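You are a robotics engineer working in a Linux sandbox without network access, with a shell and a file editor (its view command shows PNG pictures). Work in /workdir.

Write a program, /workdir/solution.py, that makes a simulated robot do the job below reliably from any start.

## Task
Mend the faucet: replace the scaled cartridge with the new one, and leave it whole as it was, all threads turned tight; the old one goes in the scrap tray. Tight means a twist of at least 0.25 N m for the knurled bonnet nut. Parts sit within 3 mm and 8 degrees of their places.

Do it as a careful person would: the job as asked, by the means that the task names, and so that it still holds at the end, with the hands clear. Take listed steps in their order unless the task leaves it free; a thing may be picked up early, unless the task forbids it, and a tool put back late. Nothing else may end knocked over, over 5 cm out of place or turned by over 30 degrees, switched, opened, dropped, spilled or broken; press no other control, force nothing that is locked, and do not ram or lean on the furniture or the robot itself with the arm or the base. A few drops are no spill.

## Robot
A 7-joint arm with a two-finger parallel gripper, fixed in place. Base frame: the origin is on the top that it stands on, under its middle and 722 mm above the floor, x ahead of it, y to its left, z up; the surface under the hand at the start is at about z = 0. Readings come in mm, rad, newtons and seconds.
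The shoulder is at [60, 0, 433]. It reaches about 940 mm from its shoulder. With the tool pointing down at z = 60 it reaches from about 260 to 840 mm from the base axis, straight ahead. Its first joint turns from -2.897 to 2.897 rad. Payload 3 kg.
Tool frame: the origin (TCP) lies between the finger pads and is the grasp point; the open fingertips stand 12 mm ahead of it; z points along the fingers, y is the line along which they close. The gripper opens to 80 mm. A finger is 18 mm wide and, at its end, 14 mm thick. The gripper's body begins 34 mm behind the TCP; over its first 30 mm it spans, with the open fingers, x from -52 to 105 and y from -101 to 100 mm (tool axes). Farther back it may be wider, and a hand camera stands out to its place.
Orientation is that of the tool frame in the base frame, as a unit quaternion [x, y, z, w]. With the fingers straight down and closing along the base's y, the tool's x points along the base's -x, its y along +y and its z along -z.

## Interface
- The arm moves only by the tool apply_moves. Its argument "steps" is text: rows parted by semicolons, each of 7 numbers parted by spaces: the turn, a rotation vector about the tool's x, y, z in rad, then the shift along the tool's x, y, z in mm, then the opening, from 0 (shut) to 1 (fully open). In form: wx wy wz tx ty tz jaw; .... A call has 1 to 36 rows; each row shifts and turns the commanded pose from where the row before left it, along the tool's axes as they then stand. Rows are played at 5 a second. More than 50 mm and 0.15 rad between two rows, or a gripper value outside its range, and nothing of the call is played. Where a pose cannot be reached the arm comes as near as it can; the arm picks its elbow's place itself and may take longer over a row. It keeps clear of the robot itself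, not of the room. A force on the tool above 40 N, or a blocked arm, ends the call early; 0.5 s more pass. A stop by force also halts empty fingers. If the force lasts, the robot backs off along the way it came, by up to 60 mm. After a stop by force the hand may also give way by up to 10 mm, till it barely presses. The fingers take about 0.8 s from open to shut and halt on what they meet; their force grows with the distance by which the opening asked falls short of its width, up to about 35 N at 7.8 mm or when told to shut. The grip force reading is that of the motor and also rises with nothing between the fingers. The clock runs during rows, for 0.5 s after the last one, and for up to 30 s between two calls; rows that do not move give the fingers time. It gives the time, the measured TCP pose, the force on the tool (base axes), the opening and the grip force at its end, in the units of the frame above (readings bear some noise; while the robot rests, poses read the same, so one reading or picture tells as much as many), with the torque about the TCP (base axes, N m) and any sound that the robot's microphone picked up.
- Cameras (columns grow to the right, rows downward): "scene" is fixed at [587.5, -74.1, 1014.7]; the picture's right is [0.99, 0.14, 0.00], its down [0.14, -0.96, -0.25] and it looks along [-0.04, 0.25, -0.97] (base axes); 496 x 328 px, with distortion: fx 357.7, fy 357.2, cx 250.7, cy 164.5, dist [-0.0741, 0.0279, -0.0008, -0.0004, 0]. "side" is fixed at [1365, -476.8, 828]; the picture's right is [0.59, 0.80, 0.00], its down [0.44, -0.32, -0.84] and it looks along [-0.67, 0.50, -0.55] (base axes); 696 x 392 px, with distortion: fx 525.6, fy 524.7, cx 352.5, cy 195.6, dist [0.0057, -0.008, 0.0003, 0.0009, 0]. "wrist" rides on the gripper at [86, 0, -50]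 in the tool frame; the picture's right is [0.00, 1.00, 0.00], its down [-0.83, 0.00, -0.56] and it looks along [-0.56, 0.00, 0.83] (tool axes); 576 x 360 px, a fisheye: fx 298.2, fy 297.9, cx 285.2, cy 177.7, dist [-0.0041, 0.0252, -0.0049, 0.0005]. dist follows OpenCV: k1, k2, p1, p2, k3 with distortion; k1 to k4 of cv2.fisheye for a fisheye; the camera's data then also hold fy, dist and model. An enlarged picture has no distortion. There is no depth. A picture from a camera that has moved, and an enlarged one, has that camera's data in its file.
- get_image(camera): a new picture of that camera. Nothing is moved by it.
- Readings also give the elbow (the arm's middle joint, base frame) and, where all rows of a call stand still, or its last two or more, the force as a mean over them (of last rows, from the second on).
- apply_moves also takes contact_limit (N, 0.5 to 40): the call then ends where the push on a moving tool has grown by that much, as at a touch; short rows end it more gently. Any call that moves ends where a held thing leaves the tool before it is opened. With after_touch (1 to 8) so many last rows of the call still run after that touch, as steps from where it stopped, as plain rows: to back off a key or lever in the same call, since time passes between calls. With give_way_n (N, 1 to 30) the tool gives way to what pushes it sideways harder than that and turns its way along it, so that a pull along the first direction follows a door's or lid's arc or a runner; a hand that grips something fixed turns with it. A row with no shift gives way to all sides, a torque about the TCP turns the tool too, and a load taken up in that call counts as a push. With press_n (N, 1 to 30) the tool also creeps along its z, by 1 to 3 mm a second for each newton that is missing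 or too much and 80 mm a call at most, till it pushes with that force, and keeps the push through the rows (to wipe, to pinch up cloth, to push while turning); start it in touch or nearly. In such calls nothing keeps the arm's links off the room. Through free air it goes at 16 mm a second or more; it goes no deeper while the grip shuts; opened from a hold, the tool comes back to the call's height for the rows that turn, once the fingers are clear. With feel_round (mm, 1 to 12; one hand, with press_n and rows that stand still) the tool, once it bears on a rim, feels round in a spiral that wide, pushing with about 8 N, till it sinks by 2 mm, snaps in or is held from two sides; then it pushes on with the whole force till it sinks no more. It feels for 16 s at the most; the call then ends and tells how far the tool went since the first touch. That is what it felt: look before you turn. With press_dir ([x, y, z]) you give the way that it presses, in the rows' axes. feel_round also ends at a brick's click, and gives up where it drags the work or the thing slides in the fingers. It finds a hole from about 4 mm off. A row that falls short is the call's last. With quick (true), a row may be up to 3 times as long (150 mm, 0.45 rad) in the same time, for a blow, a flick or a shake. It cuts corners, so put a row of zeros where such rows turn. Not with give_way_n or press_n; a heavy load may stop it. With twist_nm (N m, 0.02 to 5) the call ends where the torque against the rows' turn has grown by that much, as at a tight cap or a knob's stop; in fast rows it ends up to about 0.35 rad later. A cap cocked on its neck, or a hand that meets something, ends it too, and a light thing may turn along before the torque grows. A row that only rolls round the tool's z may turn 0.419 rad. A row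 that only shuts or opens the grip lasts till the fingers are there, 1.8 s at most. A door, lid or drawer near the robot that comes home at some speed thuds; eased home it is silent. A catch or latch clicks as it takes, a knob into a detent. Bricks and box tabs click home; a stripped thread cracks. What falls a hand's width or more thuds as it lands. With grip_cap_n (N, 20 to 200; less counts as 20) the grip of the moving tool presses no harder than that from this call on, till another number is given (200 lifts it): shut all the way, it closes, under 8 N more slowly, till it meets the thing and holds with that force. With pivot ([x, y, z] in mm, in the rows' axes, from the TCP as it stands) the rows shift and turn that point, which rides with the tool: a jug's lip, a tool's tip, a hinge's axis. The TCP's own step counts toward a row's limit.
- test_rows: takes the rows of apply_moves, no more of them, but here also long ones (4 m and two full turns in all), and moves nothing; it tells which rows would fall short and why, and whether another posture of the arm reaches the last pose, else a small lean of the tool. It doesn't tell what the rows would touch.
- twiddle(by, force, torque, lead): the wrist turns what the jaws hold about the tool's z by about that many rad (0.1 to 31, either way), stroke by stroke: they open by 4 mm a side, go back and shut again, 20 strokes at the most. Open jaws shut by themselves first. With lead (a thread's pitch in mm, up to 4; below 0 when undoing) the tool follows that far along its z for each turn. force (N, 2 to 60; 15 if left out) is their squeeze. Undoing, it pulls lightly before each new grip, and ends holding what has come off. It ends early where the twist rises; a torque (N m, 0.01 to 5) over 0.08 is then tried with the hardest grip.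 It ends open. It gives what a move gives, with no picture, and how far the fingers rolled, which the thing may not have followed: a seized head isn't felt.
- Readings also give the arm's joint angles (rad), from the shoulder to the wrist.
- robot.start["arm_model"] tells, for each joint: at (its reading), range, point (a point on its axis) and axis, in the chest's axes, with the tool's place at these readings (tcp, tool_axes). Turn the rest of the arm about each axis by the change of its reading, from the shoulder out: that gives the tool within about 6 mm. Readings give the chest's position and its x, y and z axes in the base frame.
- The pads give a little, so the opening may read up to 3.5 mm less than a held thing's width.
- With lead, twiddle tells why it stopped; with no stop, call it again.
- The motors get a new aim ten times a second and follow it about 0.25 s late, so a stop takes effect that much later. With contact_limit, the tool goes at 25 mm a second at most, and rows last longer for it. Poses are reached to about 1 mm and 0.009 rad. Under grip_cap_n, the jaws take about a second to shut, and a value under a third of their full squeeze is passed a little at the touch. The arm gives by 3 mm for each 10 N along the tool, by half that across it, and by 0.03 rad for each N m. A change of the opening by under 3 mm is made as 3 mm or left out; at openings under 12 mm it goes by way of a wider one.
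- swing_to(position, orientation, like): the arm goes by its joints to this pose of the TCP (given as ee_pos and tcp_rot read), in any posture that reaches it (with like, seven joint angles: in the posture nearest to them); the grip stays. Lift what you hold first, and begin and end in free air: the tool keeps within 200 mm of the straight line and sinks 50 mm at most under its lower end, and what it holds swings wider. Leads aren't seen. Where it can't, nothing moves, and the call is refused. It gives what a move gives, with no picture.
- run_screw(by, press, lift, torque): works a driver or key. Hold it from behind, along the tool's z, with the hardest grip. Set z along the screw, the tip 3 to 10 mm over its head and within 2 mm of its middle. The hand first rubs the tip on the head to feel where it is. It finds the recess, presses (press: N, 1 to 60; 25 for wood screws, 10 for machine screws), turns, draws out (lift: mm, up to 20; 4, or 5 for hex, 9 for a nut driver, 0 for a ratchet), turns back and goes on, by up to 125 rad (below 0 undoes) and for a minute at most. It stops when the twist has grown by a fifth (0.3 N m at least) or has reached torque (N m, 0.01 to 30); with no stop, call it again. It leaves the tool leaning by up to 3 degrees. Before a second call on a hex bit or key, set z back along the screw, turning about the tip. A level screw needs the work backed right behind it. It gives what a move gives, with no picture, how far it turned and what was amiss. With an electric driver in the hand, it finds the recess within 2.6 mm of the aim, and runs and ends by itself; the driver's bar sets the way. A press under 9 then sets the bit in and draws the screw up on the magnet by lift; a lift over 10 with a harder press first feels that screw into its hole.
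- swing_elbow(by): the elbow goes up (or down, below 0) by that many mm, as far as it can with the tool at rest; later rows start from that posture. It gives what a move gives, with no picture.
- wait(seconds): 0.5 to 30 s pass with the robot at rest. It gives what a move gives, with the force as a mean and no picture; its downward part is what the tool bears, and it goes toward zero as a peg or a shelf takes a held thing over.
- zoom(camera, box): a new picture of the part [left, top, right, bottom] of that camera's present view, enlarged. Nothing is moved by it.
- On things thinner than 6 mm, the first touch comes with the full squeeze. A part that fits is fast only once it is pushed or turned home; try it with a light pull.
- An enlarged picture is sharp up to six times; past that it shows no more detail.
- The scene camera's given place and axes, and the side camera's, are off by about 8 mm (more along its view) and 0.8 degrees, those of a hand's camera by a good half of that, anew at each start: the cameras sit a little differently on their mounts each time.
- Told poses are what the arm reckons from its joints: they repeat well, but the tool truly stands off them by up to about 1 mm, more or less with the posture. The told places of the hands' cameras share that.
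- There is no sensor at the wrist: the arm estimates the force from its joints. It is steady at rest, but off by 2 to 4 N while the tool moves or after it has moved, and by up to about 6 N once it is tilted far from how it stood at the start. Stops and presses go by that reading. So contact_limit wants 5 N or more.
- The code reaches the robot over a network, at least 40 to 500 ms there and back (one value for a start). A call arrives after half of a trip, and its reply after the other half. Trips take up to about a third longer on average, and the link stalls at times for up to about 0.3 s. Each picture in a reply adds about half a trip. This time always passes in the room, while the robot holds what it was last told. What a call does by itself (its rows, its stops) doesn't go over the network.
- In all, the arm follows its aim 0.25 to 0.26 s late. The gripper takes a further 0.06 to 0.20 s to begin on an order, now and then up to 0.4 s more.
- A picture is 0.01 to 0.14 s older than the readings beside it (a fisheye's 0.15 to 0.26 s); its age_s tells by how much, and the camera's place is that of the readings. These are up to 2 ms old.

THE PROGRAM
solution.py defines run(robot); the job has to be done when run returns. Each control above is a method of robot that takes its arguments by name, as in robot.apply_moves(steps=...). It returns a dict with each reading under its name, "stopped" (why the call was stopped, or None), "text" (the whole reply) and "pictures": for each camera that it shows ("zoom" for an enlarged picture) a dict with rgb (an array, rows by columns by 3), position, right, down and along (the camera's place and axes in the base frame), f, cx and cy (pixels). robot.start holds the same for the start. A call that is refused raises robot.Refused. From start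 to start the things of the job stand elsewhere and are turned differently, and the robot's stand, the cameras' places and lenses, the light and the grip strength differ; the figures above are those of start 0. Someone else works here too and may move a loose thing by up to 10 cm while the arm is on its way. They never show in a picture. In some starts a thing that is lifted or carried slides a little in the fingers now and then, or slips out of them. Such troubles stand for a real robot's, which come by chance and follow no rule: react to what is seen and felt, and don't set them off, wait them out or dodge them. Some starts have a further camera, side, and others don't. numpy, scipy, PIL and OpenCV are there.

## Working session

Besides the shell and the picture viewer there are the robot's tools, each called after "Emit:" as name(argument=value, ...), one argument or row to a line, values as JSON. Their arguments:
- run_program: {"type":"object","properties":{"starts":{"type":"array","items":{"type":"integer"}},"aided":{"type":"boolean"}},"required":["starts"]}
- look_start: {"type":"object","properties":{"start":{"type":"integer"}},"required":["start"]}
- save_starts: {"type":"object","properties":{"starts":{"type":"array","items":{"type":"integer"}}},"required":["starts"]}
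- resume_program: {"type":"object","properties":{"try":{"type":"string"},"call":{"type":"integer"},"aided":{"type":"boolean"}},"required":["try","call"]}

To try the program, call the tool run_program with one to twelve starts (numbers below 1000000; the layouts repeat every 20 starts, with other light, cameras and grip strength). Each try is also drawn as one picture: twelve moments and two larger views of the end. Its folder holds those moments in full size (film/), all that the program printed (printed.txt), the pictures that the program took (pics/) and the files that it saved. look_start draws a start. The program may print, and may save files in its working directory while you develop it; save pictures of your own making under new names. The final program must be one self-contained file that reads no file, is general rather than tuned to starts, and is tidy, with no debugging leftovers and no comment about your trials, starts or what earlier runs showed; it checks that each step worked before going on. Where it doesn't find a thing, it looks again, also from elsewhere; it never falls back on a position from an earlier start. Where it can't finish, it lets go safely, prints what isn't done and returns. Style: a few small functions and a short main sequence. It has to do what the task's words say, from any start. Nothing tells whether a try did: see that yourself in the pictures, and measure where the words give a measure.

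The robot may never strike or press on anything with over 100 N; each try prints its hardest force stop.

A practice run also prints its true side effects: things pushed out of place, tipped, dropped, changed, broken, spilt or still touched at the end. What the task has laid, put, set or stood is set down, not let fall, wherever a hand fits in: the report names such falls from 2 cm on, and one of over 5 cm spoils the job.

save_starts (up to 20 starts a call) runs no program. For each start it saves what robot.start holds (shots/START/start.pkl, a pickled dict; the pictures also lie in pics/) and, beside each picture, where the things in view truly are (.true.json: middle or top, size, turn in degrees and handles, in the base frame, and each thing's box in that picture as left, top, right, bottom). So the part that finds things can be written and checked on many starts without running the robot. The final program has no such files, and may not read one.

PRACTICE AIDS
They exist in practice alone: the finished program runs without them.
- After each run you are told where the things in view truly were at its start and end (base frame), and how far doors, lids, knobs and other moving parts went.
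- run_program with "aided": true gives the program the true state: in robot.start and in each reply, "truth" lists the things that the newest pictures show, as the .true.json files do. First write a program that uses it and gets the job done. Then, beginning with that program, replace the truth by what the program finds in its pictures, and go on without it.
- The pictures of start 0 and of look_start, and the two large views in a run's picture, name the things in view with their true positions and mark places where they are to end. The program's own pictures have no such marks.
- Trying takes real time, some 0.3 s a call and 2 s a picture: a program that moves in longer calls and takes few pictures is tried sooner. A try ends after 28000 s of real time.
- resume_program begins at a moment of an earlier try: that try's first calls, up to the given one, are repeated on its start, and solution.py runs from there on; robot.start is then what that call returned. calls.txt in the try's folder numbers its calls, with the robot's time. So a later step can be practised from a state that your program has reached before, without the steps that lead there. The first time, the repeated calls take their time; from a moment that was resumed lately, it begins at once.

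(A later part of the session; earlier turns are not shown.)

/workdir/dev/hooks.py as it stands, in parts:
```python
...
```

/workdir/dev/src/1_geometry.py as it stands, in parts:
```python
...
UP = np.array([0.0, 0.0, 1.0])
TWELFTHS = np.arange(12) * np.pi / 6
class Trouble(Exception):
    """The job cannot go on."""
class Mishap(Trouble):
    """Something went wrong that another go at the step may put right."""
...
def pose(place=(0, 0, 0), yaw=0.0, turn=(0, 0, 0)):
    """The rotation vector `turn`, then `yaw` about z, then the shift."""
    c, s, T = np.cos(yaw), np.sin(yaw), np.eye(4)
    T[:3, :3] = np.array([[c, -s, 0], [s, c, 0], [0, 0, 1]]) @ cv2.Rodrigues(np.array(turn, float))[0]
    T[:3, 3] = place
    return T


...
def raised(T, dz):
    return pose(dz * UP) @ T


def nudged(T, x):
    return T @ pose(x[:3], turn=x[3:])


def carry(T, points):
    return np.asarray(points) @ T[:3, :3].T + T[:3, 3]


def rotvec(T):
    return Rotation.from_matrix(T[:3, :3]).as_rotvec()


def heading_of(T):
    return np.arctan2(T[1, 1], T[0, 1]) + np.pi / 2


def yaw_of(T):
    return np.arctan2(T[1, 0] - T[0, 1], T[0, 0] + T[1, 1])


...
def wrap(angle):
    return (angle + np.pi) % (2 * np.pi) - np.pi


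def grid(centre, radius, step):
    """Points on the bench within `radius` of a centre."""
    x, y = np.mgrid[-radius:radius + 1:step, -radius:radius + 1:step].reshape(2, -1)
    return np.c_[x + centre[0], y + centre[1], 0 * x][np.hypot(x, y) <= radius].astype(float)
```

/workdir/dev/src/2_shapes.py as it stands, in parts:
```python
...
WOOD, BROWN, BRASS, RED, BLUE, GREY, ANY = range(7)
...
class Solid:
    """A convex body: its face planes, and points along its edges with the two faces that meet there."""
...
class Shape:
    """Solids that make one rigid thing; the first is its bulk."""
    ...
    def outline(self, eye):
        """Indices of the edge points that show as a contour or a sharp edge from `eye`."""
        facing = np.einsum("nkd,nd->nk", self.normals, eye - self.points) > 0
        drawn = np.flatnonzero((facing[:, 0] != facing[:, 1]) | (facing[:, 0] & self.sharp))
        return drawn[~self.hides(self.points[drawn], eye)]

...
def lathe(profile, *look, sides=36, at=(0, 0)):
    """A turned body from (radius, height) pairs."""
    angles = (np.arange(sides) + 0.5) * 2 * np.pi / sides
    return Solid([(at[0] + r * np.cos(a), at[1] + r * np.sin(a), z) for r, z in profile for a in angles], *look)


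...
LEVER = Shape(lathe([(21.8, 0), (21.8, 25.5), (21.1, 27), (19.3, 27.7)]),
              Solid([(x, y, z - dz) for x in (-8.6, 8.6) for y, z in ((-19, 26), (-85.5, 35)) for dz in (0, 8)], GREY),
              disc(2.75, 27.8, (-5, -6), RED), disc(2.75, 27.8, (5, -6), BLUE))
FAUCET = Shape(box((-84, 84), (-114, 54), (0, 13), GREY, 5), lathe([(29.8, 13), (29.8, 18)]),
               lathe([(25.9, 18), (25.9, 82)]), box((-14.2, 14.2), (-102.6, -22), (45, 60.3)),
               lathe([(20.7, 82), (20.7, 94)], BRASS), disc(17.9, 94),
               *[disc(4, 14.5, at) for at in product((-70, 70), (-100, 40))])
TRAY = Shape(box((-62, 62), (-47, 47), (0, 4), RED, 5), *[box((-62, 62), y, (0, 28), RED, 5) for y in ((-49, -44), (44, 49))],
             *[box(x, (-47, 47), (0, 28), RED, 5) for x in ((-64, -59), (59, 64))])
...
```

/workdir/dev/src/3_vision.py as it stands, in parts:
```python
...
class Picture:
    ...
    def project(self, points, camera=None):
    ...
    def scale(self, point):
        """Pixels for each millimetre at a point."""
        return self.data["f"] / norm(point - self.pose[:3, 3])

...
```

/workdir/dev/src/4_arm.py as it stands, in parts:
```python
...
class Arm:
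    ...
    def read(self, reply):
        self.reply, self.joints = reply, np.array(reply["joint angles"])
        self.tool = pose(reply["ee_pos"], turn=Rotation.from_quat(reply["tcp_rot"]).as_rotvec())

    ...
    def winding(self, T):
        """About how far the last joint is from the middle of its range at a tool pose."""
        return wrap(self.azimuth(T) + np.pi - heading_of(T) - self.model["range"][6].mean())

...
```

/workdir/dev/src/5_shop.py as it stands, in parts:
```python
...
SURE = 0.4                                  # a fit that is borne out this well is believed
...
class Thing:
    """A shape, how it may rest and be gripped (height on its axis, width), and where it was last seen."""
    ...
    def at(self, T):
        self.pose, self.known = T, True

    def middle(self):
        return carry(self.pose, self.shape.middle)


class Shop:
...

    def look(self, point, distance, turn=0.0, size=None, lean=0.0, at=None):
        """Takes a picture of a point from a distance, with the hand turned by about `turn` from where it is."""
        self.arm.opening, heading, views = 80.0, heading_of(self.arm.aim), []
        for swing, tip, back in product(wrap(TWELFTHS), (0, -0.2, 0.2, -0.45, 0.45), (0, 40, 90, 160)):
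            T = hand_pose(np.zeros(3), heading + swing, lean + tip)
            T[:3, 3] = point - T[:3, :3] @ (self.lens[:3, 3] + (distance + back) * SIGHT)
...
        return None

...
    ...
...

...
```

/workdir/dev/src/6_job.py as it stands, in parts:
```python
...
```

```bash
            cost = abs(abs(swing) - turn) + 2 * abs(tip) + back / 80 + 0.04 * self.arm.winding(T) ** 4
            views.append((cost, T))
        for _, T in sorted(views, key=lambda view: view[0]):
            eye = carry(T, self.lens[:3, 3])
            blocked = any(thing.shape.hides(carry(inv(thing.pose), [point]), carry(inv(thing.pose), eye))[0]
                          and thing.shape.gap(carry(inv(thing.pose), point)) > 0 for thing in self.others(at))
            if not blocked and self.arm.solve(T) is not None and self.room(T, 80) > MARGIN:
                self.travel(T)
                return self.snap(point if size else None, size)
        return None

    def refine(self, thing, starts, pictures, spread=(8, 8, 8, 0.2, 0.2, 0.3), reach=None):
        """The best fit of a thing from several starts, in those pictures that have it in sight."""
        fits = [(thing.pose, 0.0)]
        behind = [(other.shape, other.pose) for other in self.others(thing)]
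        for start in starts:
            views = [(p, behind + [s for s in p.screens if s[0] is not thing.shape]) for p in pictures]
            views = [(p, screens) for p, screens in views if p.outline(thing.shape, start, screens)[3] > 0.25]
            if views:
                T, quality = fit(thing.shape, start, views, spread, reach or 1.5 * thing.step, thing.fine)
                fits.append((T, quality * (1 if len(views) >= min(2, len(pictures)) else 0.8)))
        return max(fits, key=lambda entry: entry[1])

    def spot(self, thing, pictures, centre, radius):
        """Searches pictures for a thing that rests within a radius of a centre."""
        places = grid(centre, radius, thing.step)
        if self.faucet.known and thing.grips:
            places[FAUCET.gap(carry(inv(self.faucet.pose), places + 5 * UP)) < 0, 2] = 13
        starts = [T for picture in pictures for T in search(thing.shape, thing.attitudes, places, picture, thing.step)]
        return self.refine(thing, starts, pictures, *([] if thing.grips else [(15, 15, 3, 0.01, 0.01, 0.15)]))

    def locate(self, thing):
        """Finds a thing anew, from near where it was and then from farther off; returns two pictures of it."""
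        centre, size = thing.middle(), thing.shape.radius + 25
        looks = [(centre, 140 + 1.5 * size, 0, size)] if thing.known else []
        looks += [(centre * (1, 1, 0), 330, turn, 150) for turn in (0, 2.1, 2.1)]
        looks += [(place, 330, 0, 150) for place in grid(centre, 400, 200)[[3, 2, 1, 5, 9, 10, 11, 7]]]
        for point, distance, turn, radius in looks:
            first = self.look(point, distance, turn, radius, at=thing)
            if first is None:
                continue
            T, quality = self.refine(thing, [thing.pose], [first])
            if quality < 1.2 * SURE:
                thing.known = False
                T, quality = max((T, quality), self.spot(thing, [first], point, radius), key=lambda entry: entry[1])
            if quality > 0.7 * SURE:
                thing.at(T)
                pictures = [first] if radius == size else []
                while len(pictures) < 2:
                    pictures.append(self.look(thing.middle(), 140 + 1.5 * size, 1.6 * len(pictures), size, at=thing))
                pictures = [picture for picture in pictures if picture]
                T, _ = self.refine(thing, [T], pictures, reach=7)
                spins = TWELFTHS if thing in (self.old, self.new) else TWELFTHS[:1]
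                T, quality = self.refine(thing, [T @ pose(yaw=spin) for spin in spins], pictures, reach=3)
                thing.pose, thing.known = (T, True) if quality > SURE else (pose(centre - thing.shape.middle), False)
                if thing.known:
                    return pictures
        raise Mishap(f"the {thing.name} is nowhere to be seen")

    def confirm(self, thing):
        """Checks from where the hand is that a thing still stands as it was found."""
        picture = self.snap(thing.middle(), thing.shape.radius + 15)
        T, quality = self.refine(thing, [thing.pose], [picture], (1, 1, 0.3, 0.005, 0.005, 0.02), 5)
        thing.pose, thing.known = T, quality > 0.7 * SURE
        if not thing.known:
            raise Mishap(f"the {thing.name} has been moved")

    # gripping

    def effort(self, T):
        return 0.5 * np.arccos(-T[2, 2].clip(-1, 1)) ** 2 + 0.02 * self.arm.winding(T) ** 4

    def access(self, T, opening, *but):
        """The least gap while the hand comes down to T; below 0 where it cannot."""
        gap = self.room(T, opening, *but)
        if gap < 1 or self.arm.solve(T) is None or self.arm.solve(raised(T, 2 * HOVER)) is None:
            return -1
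        return min(gap, self.room(raised(T, HOVER / 2), opening, *but), self.room(raised(T, HOVER), opening, *but))

    def holds(self, part):
        """The ways to grip a part where it lies, easiest first: (effort, the hand in the part's frame, opening)."""
        level = np.arctan2(part.pose[2, 1], part.pose[2, 0]) if 0.5 < tilt_of(part.pose) < 2.6 else 0
        ways = [(hand_pose(height * UP, level + spin, pitch), width, rank)
                for rank, (height, width) in enumerate(part.grips) for spin in TWELFTHS for pitch in np.radians(np.arange(-170, 181, 10))]
        ways = [(self.effort(part.pose @ G) + abs((part.pose @ G)[2, 1]) + 0.1 * rank, G, width) for G, width, rank in ways
                if (part.pose @ G)[2, 2] < -0.45 and abs((part.pose @ G)[2, 1]) < 0.4]
        for effort, G, width in sorted(ways, key=lambda way: way[0]):
            for back, spare in product((6, 3, 9, 0) if G[2, 2] < -0.85 else (0, 3, 6, 9), (16, 7)):
                hold, opening = G @ pose(-back * UP), int(width + spare)
                if min(clearance(shape, hold, part.shape, np.eye(4)) for shape in (HAND, fingers(int(width) + 4))) > 0.7:
                    gap = self.access(part.pose @ hold, opening, part)
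                    if gap > 1:
                        yield effort + 0.2 * (spare < 10) + 0.02 * max(0, 12 - gap), hold, opening
                        break

    def plan(self, part, hold, goals):
        """The easiest of the goals that the hand can bring a part to with a hold: (effort, pose) or None."""
        ways = sorted(((effort + self.effort(T @ hold), T) for effort, T in goals(hold)), key=lambda way: way[0])
        width = round(2 * max(w for _, w in part.grips) / 2) + 8
        return next(((effort, T) for effort, T in ways if self.access(T @ hold, width, part) > 1), None)

    def take(self, part, goals):
        """Grips a part so that it can be brought to one of the goals; returns that goal, or None if there is no way."""
        best = (np.inf, None, None, None)
        for effort, hold, opening in self.holds(part):
            if effort > best[0] + 0.3:
                break
            way = self.plan(part, hold, goals)
            if way and effort + way[0] < best[0]:
                best = (effort + way[0], way[1], hold, opening)
        _, goal, hold, opening = best
        if goal is None:
            return None
        self.travel(raised(part.pose @ hold, HOVER))
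        self.arm.settle()
        self.confirm(part)
        self.arm.opening, grip = opening, part.pose @ hold
        self.move(raised(grip, HOVER - 4), still=2)
        if self.move(grip, 5, contact_limit=8) and self.arm.tool[2, 3] > grip[2, 3] + 3:
            raise Mishap(f"the hand met something on its way to the {part.name}")
        self.width = self.arm.grip(0)
        if min(abs(self.width + 1 - width) for _, width in part.grips) > 4.5:
            self.arm.grip(opening)
            raise Mishap(f"the grip on the {part.name} failed")
        self.held, self.hold = part, inv(part.pose) @ self.arm.tool
        return goal

    def resting(self, part, spots):
        """Goals that set a part on one of the spots (effort, place), as upright as the hand allows."""
        def goals(hold):
            pitch = np.arctan2(-hold[2, 0], -hold[2, 2])
            leans = np.sign(-pitch) * np.linspace(min(abs(pitch), 1.05), 0, 1 + int(min(abs(pitch), 1.05) / 0.1))
            for (effort, place), heading, lean in product(spots, TWELFTHS, leans):
                T = grounded(part.shape, hand_pose(np.zeros(3), heading, lean) @ inv(hold), place)
                yield effort + 3 * tilt_of(T), T
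        return goals

    def parking(self, part):
        """Goals on the nearest stretches of bare bench."""
        spots = []
        for place in grid(self.faucet.pose[:3, 3], 360, 30):
            gap = min(thing.shape.gap(carry(inv(thing.pose), place + 10 * UP)) - 3 * thing.slack for thing in self.others(part))
            if gap > part.shape.radius + 25:
                around = grid(place, 90, 15)
                bare = np.any([(sample(p.colours, p.project(around)) == WOOD) & p.shows(p.project(around)) for p in self.overviews], 0)
                stretch = abs(norm((place - self.arm.shoulder)[:2]) - 480)
                spots.append((norm((place - part.middle())[:2]) / 200 + (stretch / 180) ** 2 + 8 * (1 - bare.mean()), place))
        return self.resting(part, sorted(spots, key=lambda spot: spot[0])[:4])

    def lift(self):
        """Draws the held part straight up, clear of what it sat on."""
        if self.move(raised(self.arm.aim, 18), 2.5):
            raise Mishap(f"the {self.held.name} does not come free")

    def let_go(self):
        part, self.held = self.held, None
        part.at(self.arm.tool @ inv(self.hold))
        self.arm.grip(min(80, round(self.width) + 14))
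        self.move(raised(self.arm.aim, HOVER), 10)

    def set_down(self, goal, depth=10):
        """Carries the held part to a goal and lowers it till it stands."""
        self.travel(raised(goal @ self.hold, MARGIN + 5))
        if not self.move(raised(goal @ self.hold, -depth), 2.5, contact_limit=6):
            raise Mishap(f"the {self.held.name} met nothing to stand on")
        self.let_go()

    def empty_hand(self):
        """After a mishap: sets down what the fingers still hold, or notes where they lost it."""
        part = self.held
        if part:
            self.width, part.pose = self.arm.grip(0), self.arm.tool @ inv(self.hold)
            way = None
            if self.width > 4:
                self.hold = inv(raised(part.pose, -20)) @ self.arm.tool
                way = self.plan(part, self.hold, self.parking(part))
            if way:
                self.set_down(way[1], 35)
            else:
                self.held, part.known = None, False
                self.arm.grip(round(self.width) + 14)
                self.move(raised(self.arm.aim, 2 * HOVER))


EOF
cat > dev/src/6_job.py <<'EOF'
# ---------------------------------------------------------------- the job

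CARTRIDGE_SEAT, NUT_SEAT, LEVER_SEAT = 65.7, 83.0, 111.0    # heights on the faucet
THREAD, LEAD = 5.0, 1.5                                     # the nut's travel, in all and for each turn
TIGHT = 0.5                                                 # N m; twice what is asked for


def glimpses(shop):
    """Pictures that may show the faucet, each with the stretch of bench to search: (picture, centre, radius)."""
    for camera, data in sorted(shop.robot.start["pictures"].items()):
        yield Picture(data, shop.bench[camera]), shop.arm.shoulder, 850
    for swing in (0, 0.7, -0.7, -1.4, 1.4):
        place = shop.arm.shoulder * (1, 1, 0) + carry(pose(yaw=swing), (520, 0, 0))
        picture = shop.look(place, 560, lean=0.2)
        if picture:
            yield picture, place, 350
        yield Picture(shop.robot.get_image(camera="scene")["pictures"]["scene"], shop.bench["scene"]), shop.arm.shoulder, 850


def find_faucet(shop):
    faucet = shop.faucet
    for picture, centre, radius in glimpses(shop):
        T, quality = shop.spot(faucet, [picture], centre, radius)
        if quality > 0.7 * SURE:
            closer = shop.look(carry(T, FAUCET.middle), 450, size=190, lean=0.15)
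            T, quality = shop.spot(faucet, [closer], carry(T, FAUCET.middle), 80) if closer else (T, 0)
            if quality > 0.8 * SURE:
                faucet.at(T)
                seat_parts(shop)
                return closer
    raise Trouble("the faucet is nowhere to be seen")


def seat_parts(shop):
    for part, height in ((shop.old, CARTRIDGE_SEAT), (shop.nut, NUT_SEAT), (shop.lever, LEVER_SEAT)):
        part.at(raised(shop.faucet.pose, height))


def calibrate(shop, first):
    """Finds how the hand's camera truly sits, and with it the faucet, from several views of the faucet."""
    faucet, sightings = shop.faucet, []
    views = [(270, 0.35, 0), (300, -0.1, 1.6), (330, 0.1, 1.6), (270, 0.0, 1.6), (290, 0.3, 1.6)]
    for picture in [first] + [shop.look(faucet.middle() + 45 * UP, distance, turn, 125, lean) for distance, lean, turn in views]:
        T, quality = shop.refine(faucet, [faucet.pose], [picture] if picture else [], (10, 10, 10, 0.02, 0.02, 0.03))
        if quality > 0.8 * SURE:
            seen, pixels, normals, _ = picture.outline(FAUCET, T, picture.screens)
            sightings.append((picture, FAUCET.points[seen], pixels, normals))
    if len(sightings) < 4:
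        raise Mishap("the faucet does not show clearly")
    level = pose(faucet.pose[:3, 3] * (1, 1, 0), yaw_of(faucet.pose))
    spread = np.array([20, 20, 1, 0.002, 0.002, 0.1, 4, 4, 4, 0.008, 0.008, 0.008])

    def misses(x):
        rows = [((picture.project(carry(nudged(level, x[:6]), points), nudged(picture.told, x[6:])) - pixels) * normals).sum(1)
                / picture.scale(level[:3, 3]) * 6 / len(points) ** 0.5 for picture, points, pixels, normals in sightings]
        return np.concatenate(rows + [x / spread])

    x = least_squares(misses, np.zeros(12), x_scale=spread).x
    faucet.at(nudged(level, x[:6]))
    shop.mount = nudged(np.eye(4), x[6:])
    seat_parts(shop)


def find_surroundings(shop):
    """Finds the things round the faucet from high above it, and from beside it if one that is needed is missing."""
    centre = shop.faucet.pose[:3, 3]
    for place in [centre, *grid(centre, 250, 250)[[0, 1, 3, 4]]]:
        pictures = [picture for picture in (shop.look(place, 580, turn, lean=0.3) for turn in (0, 2.1, 2.1)) if picture]
        shop.overviews += pictures
        for thing in (shop.leaflet, shop.carton, shop.tray, shop.new):
            if not thing.known:
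                thing.pose, quality = shop.spot(thing, pictures, place, 500)
                thing.known = quality > SURE
        if shop.tray.known and shop.new.known:
            return
    raise Trouble("the scrap tray or the new cartridge is nowhere to be seen")


def survey(shop):
    shop.mount = np.eye(4)
    for thing in shop.others(shop.stand):
        thing.known = False
    first = find_faucet(shop)
    find_surroundings(shop)
    calibrate(shop, first)
    for picture in shop.overviews:
        picture.pose = picture.told @ shop.mount
    for thing in shop.others(shop.stand, shop.faucet, shop.lever, shop.nut, shop.old):
        thing.pose, _ = shop.refine(thing, [thing.pose], shop.overviews, (8, 8, 1, 0.005, 0.005, 0.1))


def offset(shop, part):
    """How far a part is from the faucet's axis, and how high."""
    x, y, z = carry(inv(shop.faucet.pose), part.pose[:3, 3])
    return np.hypot(x, y), z


def stroke(shop, start, angle, **options):
    """Grips the nut at `start` and turns it by an angle (above 0 does it up), leaning a little the way it goes."""
    shop.held = None
    shop.arm.grip(64)
    shop.follow(shop.arm.way(start, 10))
    shop.arm.settle()
    shop.width = shop.arm.grip(0)
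    count = int(abs(angle) / (0.2 if options else 0.35)) + 1
    way = [start] + [start @ pose((np.sign(angle) + LEAD * turn / 2 / np.pi) * UP, turn) for turn in np.linspace(0, angle, count + 1)[1:]]
    return shop.follow(way, **options)


def wrench_pose(shop, turn):
    """The hand on two flats of the seated nut, its last joint `turn` from the middle of its range."""
    grips = [raised(shop.faucet.pose, NUT_SEAT + 18) @ hand_pose(np.zeros(3), yaw_of(inv(shop.faucet.pose) @ shop.nut.pose) + spin) for spin in TWELFTHS]
    return min(grips, key=lambda T: abs(shop.arm.winding(T) - turn))


def unscrew(shop):
    """Turns the gripped nut back till a light pull lifts it."""
    start = wrench_pose(shop, np.pi / 2)
    for _ in range(16):
        height = shop.arm.tool[2, 3]
        shop.move(raised(shop.arm.aim, 4), 1, still=2)
        if shop.arm.tool[2, 3] > height + 3:
            shop.held = shop.nut
            return
        if stroke(shop, start, -np.pi):
            raise Mishap("the bonnet nut does not turn")
        shop.hold = hand_pose((shop.arm.tool[2, 3] - shop.faucet.pose[2, 3] - NUT_SEAT - THREAD) * UP, 0)
    raise Mishap("the bonnet nut does not come off")


def pick(shop, part, goals):
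    """Takes a part up, first standing it upright where no grip leads to a goal; returns the goal."""
    for _ in range(4):
        shop.locate(part)
        goal = shop.take(part, goals)
        direct = goal is not None
        if not direct and (goal := shop.take(part, shop.parking(part))) is None:
            raise Mishap(f"the hand cannot get at the {part.name}")
        away, height = offset(shop, part)
        if part is shop.nut and away < 5 and height < NUT_SEAT + THREAD + 2:
            unscrew(shop)
            goal = shop.plan(part, shop.hold, goals if direct else shop.parking(part))[1]
        shop.lift()
        if direct:
            return goal
        shop.set_down(goal)
        part.known = False
    raise Mishap(f"the {part.name} does not stay upright")


def take_off(shop, part):
    """Takes a part off the faucet and sets it aside."""
    if not part.known:
        shop.locate(part)
    if clearance(part.shape, raised(part.pose, 20), FAUCET, shop.faucet.pose) < 15 or offset(shop, part)[1] > 45:
        shop.set_down(pick(shop, part, shop.parking(part)))


def scrap_old(shop):
    old, tray = shop.old, shop.tray
    if not tray.known:
        shop.locate(tray)
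    goal = pick(shop, old, shop.resting(old, [(0, carry(tray.pose, 4 * UP))]))
    shop.travel(raised(goal @ shop.hold, HOVER))
    shop.confirm(tray)
    shop.set_down(goal)
    pictures = shop.locate(old)
    tray.pose, quality = shop.refine(tray, [tray.pose], pictures, (3, 3, 1, 0.005, 0.005, 0.05))
    tray.known = quality > 0.5 * SURE
    if not tray.known or (np.abs(carry(inv(tray.pose) @ old.pose, old.shape.middle)) > (45, 30, 26)).any():
        raise Mishap("the scaled cartridge is not in the tray")


def line_up(shop, seat, height):
    """Brings the held part over its seat (in the faucet's frame) as one picture of the two shows them."""
    part, arm = shop.held, shop.arm
    shop.travel(raised(shop.faucet.pose @ seat, height) @ shop.hold)
    arm.settle()
    expected = arm.tool @ inv(shop.hold)
    picture = shop.snap(expected[:3, 3] - 10 * UP, 65)
    held, quality = shop.refine(part, [raised(expected, -slide) for slide in (0, 4, 8)], [picture], (1, 1, 4, 0.02, 0.02, 0.05), 3)
    if quality < 0.7 * SURE:
        raise Mishap(f"the {part.name} sits askew in the fingers")
    shop.hold = inv(held) @ arm.tool
    faucet, quality = shop.refine(shop.faucet, [shop.faucet.pose], [picture], (0.5, 0.5, 0.1, 0.001, 0.001, 0.002), 2)
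    goal = (faucet if quality > 0.5 * SURE else shop.faucet.pose) @ seat @ shop.hold
    shop.move(raised(goal, height), still=1)
    arm.settle()
    return goal


def put_on(shop, part, seat, yaws, height):
    """Takes a part up and lowers it, from a height, till it rests at a seat on the faucet."""
    def goals(hold):
        if hold[2, 2] < -0.88 and hold[2, 3] > part.grips[0][0]:
            for yaw in yaws:
                yield 0, raised(shop.faucet.pose, seat) @ pose(yaw=yaw)

    seat = inv(shop.faucet.pose) @ pick(shop, part, goals)
    for _ in range(3):
        goal = line_up(shop, seat, height)
        shop.move(raised(goal, -4), 2.5, contact_limit=6)
        if shop.arm.tool[2, 3] > goal[2, 3] + 3:
            shop.follow([shop.arm.aim], still=4, press_n=10, feel_round=3, press_dir=(-shop.arm.tool[2, :3]).tolist())
            shop.arm.aim = shop.arm.tool
            shop.move(raised(shop.arm.aim, goal[2, 3] - shop.arm.aim[2, 3] - 4), 2, contact_limit=6)
        if shop.arm.tool[2, 3] < goal[2, 3] + 3:
            return
    raise Mishap(f"the {part.name} does not go on")


def check_seated(shop, part, seat, play, yaw=np.pi):
    """Looks whether a part sits straight on the faucet, within `play` of a height and `yaw` of the spout."""
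    pictures = shop.locate(part)
    away, height = offset(shop, part)
    if away > 2 or abs(height - seat) > play or tilt_of(part.pose) > 0.07 or abs(yaw_of(inv(shop.faucet.pose) @ part.pose)) > yaw:
        raise Mishap(f"the {part.name} does not sit right")
    return pictures


def fit_new(shop):
    put_on(shop, shop.new, CARTRIDGE_SEAT, [0], 35)
    shop.let_go()
    check_seated(shop, shop.new, CARTRIDGE_SEAT, 1.5, 0.12)


def screw_on(shop):
    nut = shop.nut
    put_on(shop, nut, NUT_SEAT + THREAD, TWELFTHS, 49)
    shop.let_go()
    check_seated(shop, nut, NUT_SEAT + THREAD, 2)
    start = wrench_pose(shop, -np.pi / 2)
    shop.travel(raised(start, HOVER))
    for _ in range(14):
        stopped = stroke(shop, start, np.pi, twist_nm=TIGHT)
        if stopped:
            break
    twist = abs(shop.arm.reply["torque"][2])
    shop.held, shop.hold = nut, hand_pose(18 * UP, 0)
    shop.let_go()
    pictures = check_seated(shop, nut, NUT_SEAT, 1.2)
    if "twist" not in (stopped or ""):
        raise Mishap("the bonnet nut did not come tight")
    shop.new.pose, _ = shop.refine(shop.new, [shop.new.pose], pictures, (0.5, 0.5, 0.5, 0.003, 0.003, 0.1), 2)


def press_on(shop):
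    arm = shop.arm
    put_on(shop, shop.lever, LEVER_SEAT + 1, [yaw_of(inv(shop.faucet.pose) @ shop.new.pose)], 26)
    rest = arm.tool
    for depth in (9, 12, 16):
        shop.follow(between(arm.aim, raised(rest, -depth), 1.5))
        shop.move(raised(rest, 3), 2, still=2)
        if arm.tool[2, 3] < rest[2, 3] + 1.8:
            shop.move(rest)
            shop.let_go()
            check_seated(shop, shop.lever, LEVER_SEAT, 1.5, 0.13)
            return
    raise Mishap("the lever does not snap home")


def persist(shop, step, *details, goes=10):
    """Does a step, and does it again after a mishap."""
    for left in reversed(range(goes)):
        try:
            shop.empty_hand()
            return step(shop, *details)
        except Mishap as mishap:
            print(f"Mishap: {mishap}.")
            if not left:
                raise


def withdraw(shop):
    """Sets down anything still held and raises the hand clear."""
    try:
        persist(shop, Shop.empty_hand, goes=3)
    except Mishap:
        shop.let_go()
    shop.move(raised(shop.arm.aim, max(0, 260 - shop.arm.aim[2, 3])))


def run(robot):
    shop = Shop(robot)
    steps = [("find the faucet, the tray and the new cartridge", survey),
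             ("take the lever off", take_off, shop.lever),
             ("take the bonnet nut off", take_off, shop.nut),
             ("put the scaled cartridge in the tray", scrap_old),
             ("fit the new cartridge", fit_new),
             ("screw the bonnet nut tight", screw_on),
             ("press the lever on", press_on)]
    try:
        while steps:
            persist(shop, *steps[0][1:])
            steps.pop(0)
        print("The faucet is mended.")
    except (Trouble, robot.Refused) as trouble:
        print(f"Stopped, as {trouble}. Not done: {'; '.join(step[0] for step in steps)}.")
    withdraw(shop)
EOF
python3 - <<'EOF'
import re
f='/workdir/dev/src/3_vision.py'; s=open(f).read()
s=s.replace('''def fit(shape, start, pictures, spread, reach=4.0, fine=0.6, screens=lambda picture: ()):
    """The pose within about `spread` of `start` (in its own axes) that lays a shape on the pictures' edges,
    and how well the pictures bear it out (0 to 1)."""''','''def fit(shape, start, views, spread, reach, fine):
    """The pose within about `spread` of `start` (in its own axes) that lays a shape on the edges in some views
    (picture, screens), and how well they bear it out (0 to 1)."""''')
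s=s.replace("for picture in pictures))","for picture, _ in views))").replace("        for picture in pictures:\n            seen, pixels, normals, share = picture.outline(shape, T, screens(picture))","        for picture, screens in views:\n            seen, pixels, normals, share = picture.outline(shape, T, screens)")
s=s.replace("self.data, self.told = data, np.eye(4)","self.data, self.told, self.screens = data, np.eye(4), []")
open(f,'w').write(s)
EOF
cat > dev/hooks.py <<'EOF'


# ======== dev hooks ========
import time as _time, traceback as _tb, builtins as _bi
_log = open('log.txt', 'a'); _S = {}
def _L(*a):
    s = _S.get('shop'); _log.write(('%6.1f ' % s.arm.reply['clock'] if s else '') + 'c%d ' % _S.get('n', 0) + ' '.join(str(x) for x in a) + '\n'); _log.flush()
def _sh(T): return '%s y%.1f t%.1f' % (np.round(T[:3, 3], 1).tolist(), np.degrees(yaw_of(T)), np.degrees(tilt_of(T)))
def _hd(T): return '%s h%.0f l%.0f' % (np.round(T[:3, 3], 1).tolist(), np.degrees(wrap(heading_of(T))), np.degrees(np.arctan2(-T[2, 0], -T[2, 2])))
def _wrapm(cls, name, fmt):
    f = getattr(cls, name) if cls else globals()[name]
    def g(*a, **k):
        t = _time.process_time(); r = f(*a, **k); m = fmt(r, *a, **k)
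        if m: _L(name, m, '(%.1fs)' % (_time.process_time() - t))
        return r
    setattr(cls, name, g) if cls else globals().__setitem__(name, g)
_wrapm(Shop, 'refine', lambda r, s, th, st, p, *a, **k: '%s n%d p%d %s q%.2f' % (th.name, len(st), len(p), _sh(r[0]), r[1]))
_wrapm(Shop, 'spot', lambda r, s, th, *a, **k: th.name)
_wrapm(Shop, 'take', lambda r, s, th, *a, **k: '%s %s' % (th.name, None if r is None else 'w%.1f hold %s hand %s goal %s' % (s.width, _hd(s.hold), _hd(s.arm.tool), _sh(r))))
_wrapm(Shop, 'travel', lambda r, s, g: '%s q%s' % (_hd(g), np.round(s.arm.joints, 1).tolist()))
_wrapm(None, 'calibrate', lambda r, s, f: 'mount %s %s F %s' % (np.round(s.mount[:3, 3], 2), np.round(np.degrees(rotvec(s.mount)), 2), _sh(s.faucet.pose)))
_wrapm(None, 'line_up', lambda r, s, *a: 'hold %s goal %s' % (_hd(s.hold), _hd(r)))
_wrapm(None, 'stroke', lambda r, s, *a, **k: '%s w%.1f F%s T%s' % (_hd(s.arm.tool), s.arm.reply['width'], s.arm.reply['ft_force'], s.arm.reply['torque']))
_wrapm(None, 'check_seated', lambda r, s, p, *a: '%s %s' % (p.name, np.round(offset(s, p), 2)))
_init = Shop.__init__
def _ini(self, robot):
    _init(self, robot); _S['shop'] = self
Shop.__init__ = _ini
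_fol = Arm.follow
def _follow(self, way, still=0, **o):
    r = _fol(self, way, still, **o); h = [l for l in self.reply['text'].split('\n') if l.startswith('heard')]
    if r or h or o or _S.get('verbose'): _L('  >', o, _hd(self.tool), 'w%.1f' % self.reply['width'], 'F', self.reply['ft_force'], 'T', self.reply['torque'], (r or '')[:110], h)
    return r
Arm.follow = _follow
class _R:
    def __init__(s, r): s.r = r; s.start = r.start; s.Refused = r.Refused
    def __getattr__(s, n):
        f = getattr(s.r, n)
        def g(**k):
            _S['n'] = _S.get('n', 0) + 1; r = f(**k)
            if r.get('truth'): _L('    truth', '; '.join('%s %s y%s t%s' % (t['name'][-8:], t.get('centre', t.get('top')), t.get('yaw'), t.get('tilt')) for t in r['truth'] if 'leaf' not in t['name']))
            return r
        return g
def print(*a):
    _L('PRINT', *a); _bi.print(*a)
_run = run
def run(robot):
    t = _time.time()
    try: _run(_R(robot))
    except Exception: _L(_tb.format_exc()); _bi.print(_tb.format_exc()[-700:])
    _L('end real %.0fs cpu %.0fs' % (_time.time() - t, _time.process_time()))
EOF
cat > dev/build.sh <<'EOF'
#!/bin/bash
cd /workdir; cat dev/src/*.py > solution.py
for f in "$@"; do cat dev/$f.py >> solution.py; done
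python3 -m py_compile solution.py && wc -l solution.py
EOF
chmod +x dev/build.sh; dev/build.sh hooks; python3 -c "
import numpy as np
exec(open('/workdir/dev/u.py').read())
print(grid((0,0),400,200), grid((0,0),250,250))
print(hand_pose((0,0,0),0,0.3).round(2))"
```

```text
1086 solution.py
[[-400.    0.    0.]
 [-200. -200.    0.]
 [-200.    0.    0.]
 [-200.  200.    0.]
 [   0. -400.    0.]
 [   0. -200.    0.]
 [   0.    0.    0.]
 [   0.  200.    0.]
 [   0.  400.    0.]
 [ 200. -200.    0.]
 [ 200.    0.    0.]
 [ 200.  200.    0.]
 [ 400.    0.    0.]] [[-250.    0.    0.]
 [   0. -250.    0.]
 [   0.    0.    0.]
 [   0.  250.    0.]
 [ 250.    0.    0.]]
[[ 0.96  0.    0.3   0.  ]
 [ 0.   -1.   -0.    0.  ]
 [ 0.3   0.   -0.96  0.  ]
 [ 0.    0.    0.    1.  ]]
```

```bash
cd /workdir; wc -l dev/src/*.py dev/hooks.py; python3 - <<'EOF'
f='/workdir/dev/src/5_shop.py'; s=open(f).read()
s=s.replace("pitch = np.arctan2(-hold[2, 0], -hold[2, 2])","pitch = np.arctan2(hold[2, 0], -hold[2, 2])").replace("np.sign(-pitch)","np.sign(pitch)")
s=s.replace("width = round(2 * max(w for _, w in part.grips) / 2) + 8","width = round(max(w for _, w in part.grips)) + 8")
open(f,'w').write(s)
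f='/workdir/dev/hooks.py'; s=open(f).read()
s=s.replace("np.arctan2(-T[2, 0], -T[2, 2])","np.arctan2(T[2, 0], -T[2, 2])")
open(f,'w').write(s)
EOF
dev/build.sh hooks
```

```text
   81 dev/src/1_geometry.py
  108 dev/src/2_shapes.py
  154 dev/src/3_vision.py
   97 dev/src/4_arm.py
  296 dev/src/5_shop.py
  299 dev/src/6_job.py
   51 dev/hooks.py
 1086 total
1086 solution.py
```

Emit:
run_program(
  starts=[0],
)

```text
start 0: the program ran to its end; ended at 99 s after 27 calls; force stops 0; side effects: none; picture: runs/015_start0/film.png
truly, at the start (base frame, mm): new cartridge middle [348.0, 300.0, 32.0], turned -127.0 degrees; knurled bonnet nut middle [530.0, 165.0, 93.0], turned 0.0 degrees; faucet lever middle [530.0, 132.0, 129.0], turned 0.0 degrees; scrap tray top [800.0, 145.0, 4.0], turned 0.0 degrees; faucet leaflet middle [533.0, 495.0, 133.0], turned -9.0 degrees
truly, at the end (base frame, mm): new cartridge middle [348.0, 300.0, 32.0], turned -127.0 degrees; knurled bonnet nut middle [530.0, 165.0, 93.0], turned 0.0 degrees; faucet lever middle [530.0, 132.0, 129.0], turned 0.0 degrees; scrap tray top [800.0, 145.0, 4.0], turned 0.0 degrees
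Stopped, as the scrap tray or the new cartridge is nowhere to be seen. Not done: find the faucet, the tray and the new cartridge; take the lever off; take the bonnet nut off; put the scaled cartridge in the tray; fit the new cartridge; screw the bonnet nut tight; press the lever on.
```

```bash
cd /workdir; ls runs/015_start0 runs/015_start0/pics | head -40; cat runs/015_start0/log.txt | cut -c1-200
```

```text
runs/015_start0:
calls.txt
film
film.png
log.txt
pics
printed.txt
solution.py

runs/015_start0/pics:
000_scene.json
000_scene.png
000_side.json
000_side.png
000_wrist.json
000_wrist.png
003_zoom.json
003_zoom.png
005_wrist.json
005_wrist.png
008_wrist.json
008_wrist.png
010_wrist.json
010_wrist.png
013_wrist.json
013_wrist.png
015_wrist.json
015_wrist.png
018_wrist.json
018_wrist.png
021_wrist.json
021_wrist.png
023_wrist.json
023_wrist.png
026_wrist.json
026_wrist.png
029_wrist.json
029_wrist.png
031_wrist.json
031_wrist.png
   0.0 c0 refine faucet n8 p1 [515.0, 150.3, -3.2] y0.6 t0.5 q0.60 (0.4s)
   0.0 c0 spot faucet (5.9s)
   9.3 c1 travel [457.0, 121.0, 370.9] h-180 l9 q[0.6, -0.3, -0.3, 2.5, -0.0, 1.1, 0.3] (0.0s)
   9.3 c2 refine faucet n8 p1 [527.3, 160.2, -1.6] y-0.2 t0.1 q0.37 (0.4s)
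   9.3 c2 spot faucet (0.6s)
  12.0 c3 travel [405.4, 160.8, 484.5] h-180 l6 q[0.7, -0.5, -0.2, 2.4, -0.1, 1.3, 0.5] (0.0s)
  15.9 c5 travel [587.7, 54.3, 484.5] h-60 l6 q[0.8, -0.1, -0.7, 2.1, -0.2, 1.2, -1.8] (0.0s)
  19.8 c7 travel [405.4, 160.8, 484.5] h-180 l6 q[0.7, -0.5, -0.2, 2.4, -0.1, 1.3, 0.5] (0.0s)
  19.8 c8 refine leaflet n24 p3 [525.6, 488.5, 4.4] y-7.5 t1.5 q0.59 (1.3s)
  19.8 c8 spot leaflet (3.4s)
  19.8 c8 refine carton n24 p3 [897.6, -68.7, -1.3] y-177.4 t0.1 q0.51 (0.9s)
  19.8 c8 spot carton (2.0s)
  19.8 c8 refine scrap tray n24 p3 [790.1, 140.7, -4.7] y0.3 t0.2 q0.28 (1.9s)
  19.8 c8 spot scrap tray (2.6s)
  19.8 c8 refine new cartridge n24 p3 [343.7, 297.6, -10.8] y-63.9 t1.4 q0.29 (1.8s)
  19.8 c8 spot new cartridge (6.1s)
  36.1 c9 travel [254.4, 160.8, 500.6] h-180 l17 q[0.7, -0.8, -0.1, 2.6, 0.1, 1.6, 0.6] (0.0s)
  40.0 c11 travel [288.2, 140.1, 500.6] h-60 l17 q[1.3, -1.0, -0.3, 2.6, -0.5, 1.6, -1.0] (0.0s)
  43.8 c13 travel [254.4, 160.8, 500.6] h180 l17 q[0.7, -0.8, -0.1, 2.6, 0.1, 1.6, 0.6] (0.0s)
  43.8 c14 refine scrap tray n24 p3 [778.4, 139.5, 0.1] y-3.2 t0.1 q0.29 (2.1s)
  43.8 c14 spot scrap tray (2.8s)
  43.8 c14 refine new cartridge n24 p3 [344.3, 296.5, -9.6] y160.0 t2.2 q0.31 (2.4s)
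  43.8 c14 spot new cartridge (6.7s)
  57.2 c15 travel [504.4, -89.2, 500.6] h180 l17 q[0.6, -0.2, -0.7, 2.0, -0.2, 1.6, -0.1] (0.0s)
  61.2 c17 travel [538.2, -109.9, 500.6] h-60 l17 q[0.8, -0.5, -0.8, 2.3, -0.7, 1.2, -1.8] (0.0s)
  65.1 c19 travel [504.4, -89.2, 500.6] h180 l17 q[0.6, -0.2, -0.7, 2.0, -0.2, 1.6, -0.1] (0.0s)
  65.1 c20 refine scrap tray n24 p3 [803.0, 138.1, -0.4] y-0.2 t0.1 q0.28 (2.2s)
  65.1 c20 spot scrap tray (3.0s)
  65.1 c20 refine new cartridge n24 p3 [913.9, -102.1, 20.7] y98.5 t98.3 q0.33 (2.0s)
  65.1 c20 spot new cartridge (8.4s)
  65.1 c20 refine scrap tray n0 p0 [803.0, 138.1, -0.4] y-0.2 t0.1 q0.00 (0.0s)
  65.1 c20 spot scrap tray (0.0s)
  65.1 c20 refine new cartridge n0 p0 [913.9, -102.1, 20.7] y98.5 t98.3 q0.00 (0.0s)
  65.1 c20 spot new cartridge (0.1s)
  80.1 c21 travel [655.4, 160.8, 486.1] h180 l6 q[0.7, 0.3, -0.6, 1.6, 0.2, 1.4, 0.2] (0.0s)
  84.4 c23 travel [788.2, 140.1, 500.6] h-60 l17 q[0.5, 0.6, -0.3, 1.1, -0.1, 1.4, -1.9] (0.0s)
  88.7 c25 travel [655.4, 160.8, 486.1] h180 l6 q[0.8, 0.3, -0.6, 1.6, 0.2, 1.4, 0.2] (0.0s)
  88.7 c26 refine scrap tray n24 p3 [792.1, 142.8, 2.8] y179.4 t0.3 q0.40 (2.0s)
  88.7 c26 spot scrap tray (3.1s)
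  88.7 c26 refine new cartridge n24 p3 [1227.1, 341.8, 17.6] y115.9 t92.9 q0.12 (0.4s)
  88.7 c26 spot new cartridge (6.3s)
  88.7 c26 PRINT Stopped, as the scrap tray or the new cartridge is nowhere to be seen. Not done: find the faucet, the tray and the new cartridge; take the lever off; take the bonnet nut off; put the 
  98.9 c27 end real 102s cpu 53s
```

```bash
cd /workdir; python3 - <<'EOF'
def sub(f,*pairs):
    f='/workdir/dev/src/'+f; s=open(f).read()
    for a,b in zip(pairs[::2],pairs[1::2]):
        assert s.count(a)==1,(a,s.count(a)); s=s.replace(a,b)
    open(f,'w').write(s)
open('/workdir/dev/sub.py','w').write('''def sub(f,*pairs):
    f='/workdir/dev/src/'+f if '/' not in f else f; s=open(f).read()
    for a,b in zip(pairs[::2],pairs[1::2]):
        assert s.count(a)==1,(a,s.count(a)); s=s.replace(a,b)
    open(f,'w').write(s)
''')
sub('2_shapes.py','TRAY = Shape(','''CARTRIDGE_SEAT, NUT_SEAT, LEVER_SEAT = 65.7, 83.0, 111.0    # heights on the faucet
WHOLE = Shape(*FAUCET.solids, lathe([(26.6, NUT_SEAT), (26.6, NUT_SEAT + 19)], BRASS),
              *[Solid(solid.corners + LEVER_SEAT * UP, solid.colours[0]) for solid in LEVER.solids])
TRAY = Shape(''')
sub('5_shop.py','def look(self, point, distance, turn=0.0, size=None, lean=0.0, at=None):','def look(self, point, distance, windings=(), size=None, lean=0.0, at=None):',
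'with the hand turned by about `turn` from where it is."""','with the last joint near one of `windings` or left as it is."""',
'self.arm.opening, heading, views = 80.0, heading_of(self.arm.aim), []','self.arm.opening, windings, views = 80.0, windings or [self.arm.winding(self.arm.aim)], []',
'for swing, tip, back in product(wrap(TWELFTHS),','for heading, tip, back in product(TWELFTHS,','heading + swing, lean','heading, lean',
'''            cost = abs(abs(swing) - turn) + 2 * abs(tip) + back / 80 + 0.04 * self.arm.winding(T) ** 4
            views.append((cost, T))''','''            winding = self.arm.winding(T)
            views.append((np.abs(np.subtract(windings, winding)).min() + 0.02 * winding ** 4 + 2 * abs(tip) + back / 80, T))''',
'[(centre, 140 + 1.5 * size, 0, size)]','[(centre, 140 + 1.5 * size, (), size)]','for turn in (0, 2.1, 2.1)]','for turn in ([0], [2.1], [-2.1])]','[(place, 330, 0, 150)','[(place, 330, (), 150)',
'''                    pictures.append(self.look(thing.middle(), 140 + 1.5 * size, 1.6 * len(pictures), size, at=thing))''',
'''                    aside = [self.arm.winding(self.arm.aim) + side * len(pictures) for side in (-1.6, 1.6)]
                    pictures.append(self.look(thing.middle(), 140 + 1.5 * size, aside, size, at=thing))''')
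s=open('/workdir/dev/src/6_job.py').read()
a=s.index('def find_faucet'); b=s.index('def offset')
s=s[:a]+'''def find_faucet(shop, whole):
    for picture, centre, radius in glimpses(shop):
        T, quality = shop.spot(whole, [picture], centre, radius)
        closer = quality > 0.7 * SURE and shop.look(carry(T, WHOLE.middle), 450, [0], 190, 0.15)
        if closer:
            whole.pose, quality = shop.spot(whole, [closer], carry(T, WHOLE.middle), 80)
            if quality > 0.8 * SURE:
                return closer
    raise Trouble("the faucet is nowhere to be seen")


def calibrate(shop, whole, first):
    """How the faucet stands and how the hand's camera truly sits, from several views of the faucet."""
    sightings, views = [], [(290, -1.5, 0.3), (270, -2.3, -0.1), (270, 0, 0.4), (320, 1.2, -0.1), (270, 2.3, 0.15)]
    for picture in [first] + [shop.look(whole.middle() + 55 * UP, far, [winding], 125, lean) for far, winding, lean in views]:
        T, quality = shop.refine(whole, [whole.pose], [picture] if picture else [], (10, 10, 10, 0.02, 0.02, 0.03))
        if quality > 0.8 * SURE:
            seen, pixels, normals, _ = picture.outline(WHOLE, T, picture.screens)
            sightings.append((picture, WHOLE.points[seen], pixels, normals))
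    if len(sightings) < 4:
        raise Mishap("the faucet does not show clearly")
    level = pose(whole.pose[:3, 3] * (1, 1, 0), yaw_of(whole.pose))
    spread = np.array([20, 20, 1, 0.002, 0.002, 0.1, 4, 4, 4, 0.008, 0.008, 0.008])

    def misses(x):
        rows = [((picture.project(carry(nudged(level, x[:6]), points), nudged(picture.told, x[6:])) - pixels) * normals).sum(1)
                / picture.scale(level[:3, 3]) * 6 / len(points) ** 0.5 for picture, points, pixels, normals in sightings]
        return np.concatenate(rows + [x / spread])

    x = least_squares(misses, np.zeros(12), x_scale=spread).x
    return nudged(level, x[:6]), nudged(np.eye(4), x[6:])


def find_surroundings(shop):
    """Finds the things round the faucet from high above it, and from beside it if one that is needed is missing."""
    centre = shop.faucet.pose[:3, 3]
    for place in [centre, *grid(centre, 250, 250)[[0, 1, 3, 4]]]:
        pictures = list(filter(None, (shop.look(place, 580, [winding], lean=0.3) for winding in (2.1, 0, -2.1))))
        shop.overviews += pictures
        for thing in (shop.leaflet, shop.carton, shop.tray, shop.new):
            if not thing.known:
                thing.pose, quality = shop.spot(thing, pictures, place, 500)
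                thing.known = quality > 0.8 * SURE
        if shop.tray.known and shop.new.known:
            return
    raise Trouble("the scrap tray or the new cartridge is nowhere to be seen")


def survey(shop):
    if not shop.faucet.known:
        whole = Thing("faucet", WHOLE, 9)
        T, shop.mount = calibrate(shop, whole, find_faucet(shop, whole))
        for thing, height in ((shop.faucet, 0), (shop.old, CARTRIDGE_SEAT), (shop.nut, NUT_SEAT), (shop.lever, LEVER_SEAT)):
            thing.at(raised(T, height))
    find_surroundings(shop)


'''+s[b:]
s=s.replace("CARTRIDGE_SEAT, NUT_SEAT, LEVER_SEAT = 65.7, 83.0, 111.0    # heights on the faucet\n","")
open('/workdir/dev/src/6_job.py','w').write(s)
sub('/workdir/dev/hooks.py',"lambda r, s, f: 'mount %s %s F %s' % (np.round(s.mount[:3, 3], 2), np.round(np.degrees(rotvec(s.mount)), 2), _sh(s.faucet.pose))","lambda r, s, *a: 'mount %s %s F %s' % (np.round(r[1][:3, 3], 2), np.round(np.degrees(rotvec(r[1])), 2), _sh(r[0]))")
EOF
dev/build.sh hooks
```

```text
1074 solution.pyTraceback (most recent call last):
  File "<stdin>", line 89, in <module>
  File "<stdin>", line 2, in sub
FileNotFoundError: [Errno 2] No such file or directory: '/workdir/dev/src//workdir/dev/hooks.py'
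```

Emit:
run_program(
  starts=[0],
)

```text
start 0: the program ran to its end; ended at 33 s after 12 calls; force stops 0; side effects: none; picture: runs/016_start0/film.png
truly, at the start (base frame, mm): new cartridge middle [348.0, 300.0, 32.0], turned -127.0 degrees; knurled bonnet nut middle [530.0, 165.0, 93.0], turned 0.0 degrees; faucet lever middle [530.0, 132.0, 129.0], turned 0.0 degrees; scrap tray top [800.0, 145.0, 4.0], turned 0.0 degrees; faucet leaflet middle [533.0, 495.0, 133.0], turned -9.0 degrees
truly, at the end (base frame, mm): new cartridge middle [348.0, 300.0, 32.0], turned -127.0 degrees; knurled bonnet nut middle [530.0, 165.0, 93.0], turned 0.0 degrees; faucet lever middle [530.0, 132.0, 129.0], turned 0.0 degrees; scrap tray top [800.0, 145.0, 4.0], turned 0.0 degrees; scrap tray middle [800.0, 145.0, 14.0], turned 0.0 degrees; faucet leaflet middle [533.0, 495.0, 133.0], turned -9.0 degrees
all last):
  File "solution.py", line 1072, in run
    try: _run(_R(robot))
         ~~~~^^^^^^^^^^^
  File "solution.py", line 1018, in run
    persist(shop, *steps[0][1:])
    ~~~~~~~^^^^^^^^^^^^^^^^^^^^^
  File "solution.py", line 991, in persist
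    return step(shop, *details)
  File "solution.py", line 810, in survey
    T, shop.mount = calibrate(shop, whole, find_faucet(shop, whole))
                    ~~~~~~~~~^^^^^^^^^^^^^^^^^^^^^^^^^^^^^^^^^^^^^^^
  File "solution.py", line 1036, in g
    t = _time.process_time(); r = f(*a, **k); m = fmt(r, *a, **k)
                                                  ~~~^^^^^^^^^^^^
TypeError: <lambda>() takes 3 positional arguments but 4 were given
```

```bash
cd /workdir; cat runs/016_start0/log.txt | cut -c1-190 | head -120
```

```text
   0.0 c0 refine faucet n8 p1 [515.0, 150.3, -4.5] y0.5 t0.5 q0.75 (0.5s)
   0.0 c0 spot faucet (11.4s)
  15.2 c1 travel [485.7, 70.1, 369.5] h-120 l9 q[0.7, -0.2, -0.4, 2.5, -0.2, 1.0, -0.7] (0.0s)
  15.2 c2 refine faucet n8 p1 [531.9, 158.2, -3.0] y0.0 t0.6 q0.52 (0.6s)
  15.2 c2 spot faucet (1.2s)
  19.9 c3 travel [512.7, 138.7, 272.4] h-30 l17 q[0.7, 0.0, -0.4, 2.6, -0.6, 0.4, -1.8] (0.0s)
  22.3 c5 travel [584.4, 127.7, 247.0] h0 l-6 q[0.6, 0.3, -0.4, 2.2, 0.2, 0.8, -3.0] (0.0s)
  27.0 c7 travel [553.5, 166.9, 249.1] h-120 l23 q[1.1, 0.5, -0.8, 2.1, 0.1, 1.0, -0.7] (0.0s)
  30.4 c9 travel [453.1, 128.9, 289.6] h-180 l-6 q[1.1, -0.3, -0.8, 2.7, -0.4, 0.5, 0.6] (0.0s)
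  33.3 c11 travel [530.4, 132.3, 254.1] h120 l9 q[1.1, 0.2, -0.9, 2.4, 0.5, 0.7, 0.9] (0.0s)
  33.3 c12 refine faucet n1 p1 [532.5, 159.1, -4.7] y-0.2 t0.9 q0.50 (0.1s)
  33.3 c12 refine faucet n1 p1 [534.5, 164.7, -0.7] y-0.0 t0.6 q0.65 (0.1s)
  33.3 c12 refine faucet n1 p1 [532.9, 166.9, -1.8] y-0.3 t1.0 q0.53 (0.1s)
  33.3 c12 refine faucet n1 p1 [531.6, 159.7, -1.0] y0.0 t0.8 q0.68 (0.1s)
  33.3 c12 refine faucet n1 p1 [529.1, 161.3, -3.7] y0.4 t0.5 q0.44 (0.1s)
  33.3 c12 refine faucet n1 p1 [532.5, 156.7, -15.2] y-0.1 t1.3 q0.37 (0.1s)
  33.3 c12 Traceback (most recent call last):
  File "solution.py", line 1072, in run
    try: _run(_R(robot))
         ~~~~^^^^^^^^^^^
  File "solution.py", line 1018, in run
    persist(shop, *steps[0][1:])
    ~~~~~~~^^^^^^^^^^^^^^^^^^^^^
  File "solution.py", line 991, in persist
    return step(shop, *details)
  File "solution.py", line 810, in survey
    T, shop.mount = calibrate(shop, whole, find_faucet(shop, whole))
                    ~~~~~~~~~^^^^^^^^^^^^^^^^^^^^^^^^^^^^^^^^^^^^^^^
  File "solution.py", line 1036, in g
    t = _time.process_time(); r = f(*a, **k); m = fmt(r, *a, **k)
                                                  ~~~^^^^^^^^^^^^
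TypeError: <lambda>() takes 3 positional arguments but 4 were given

  33.3 c12 end real 32s cpu 15s
```

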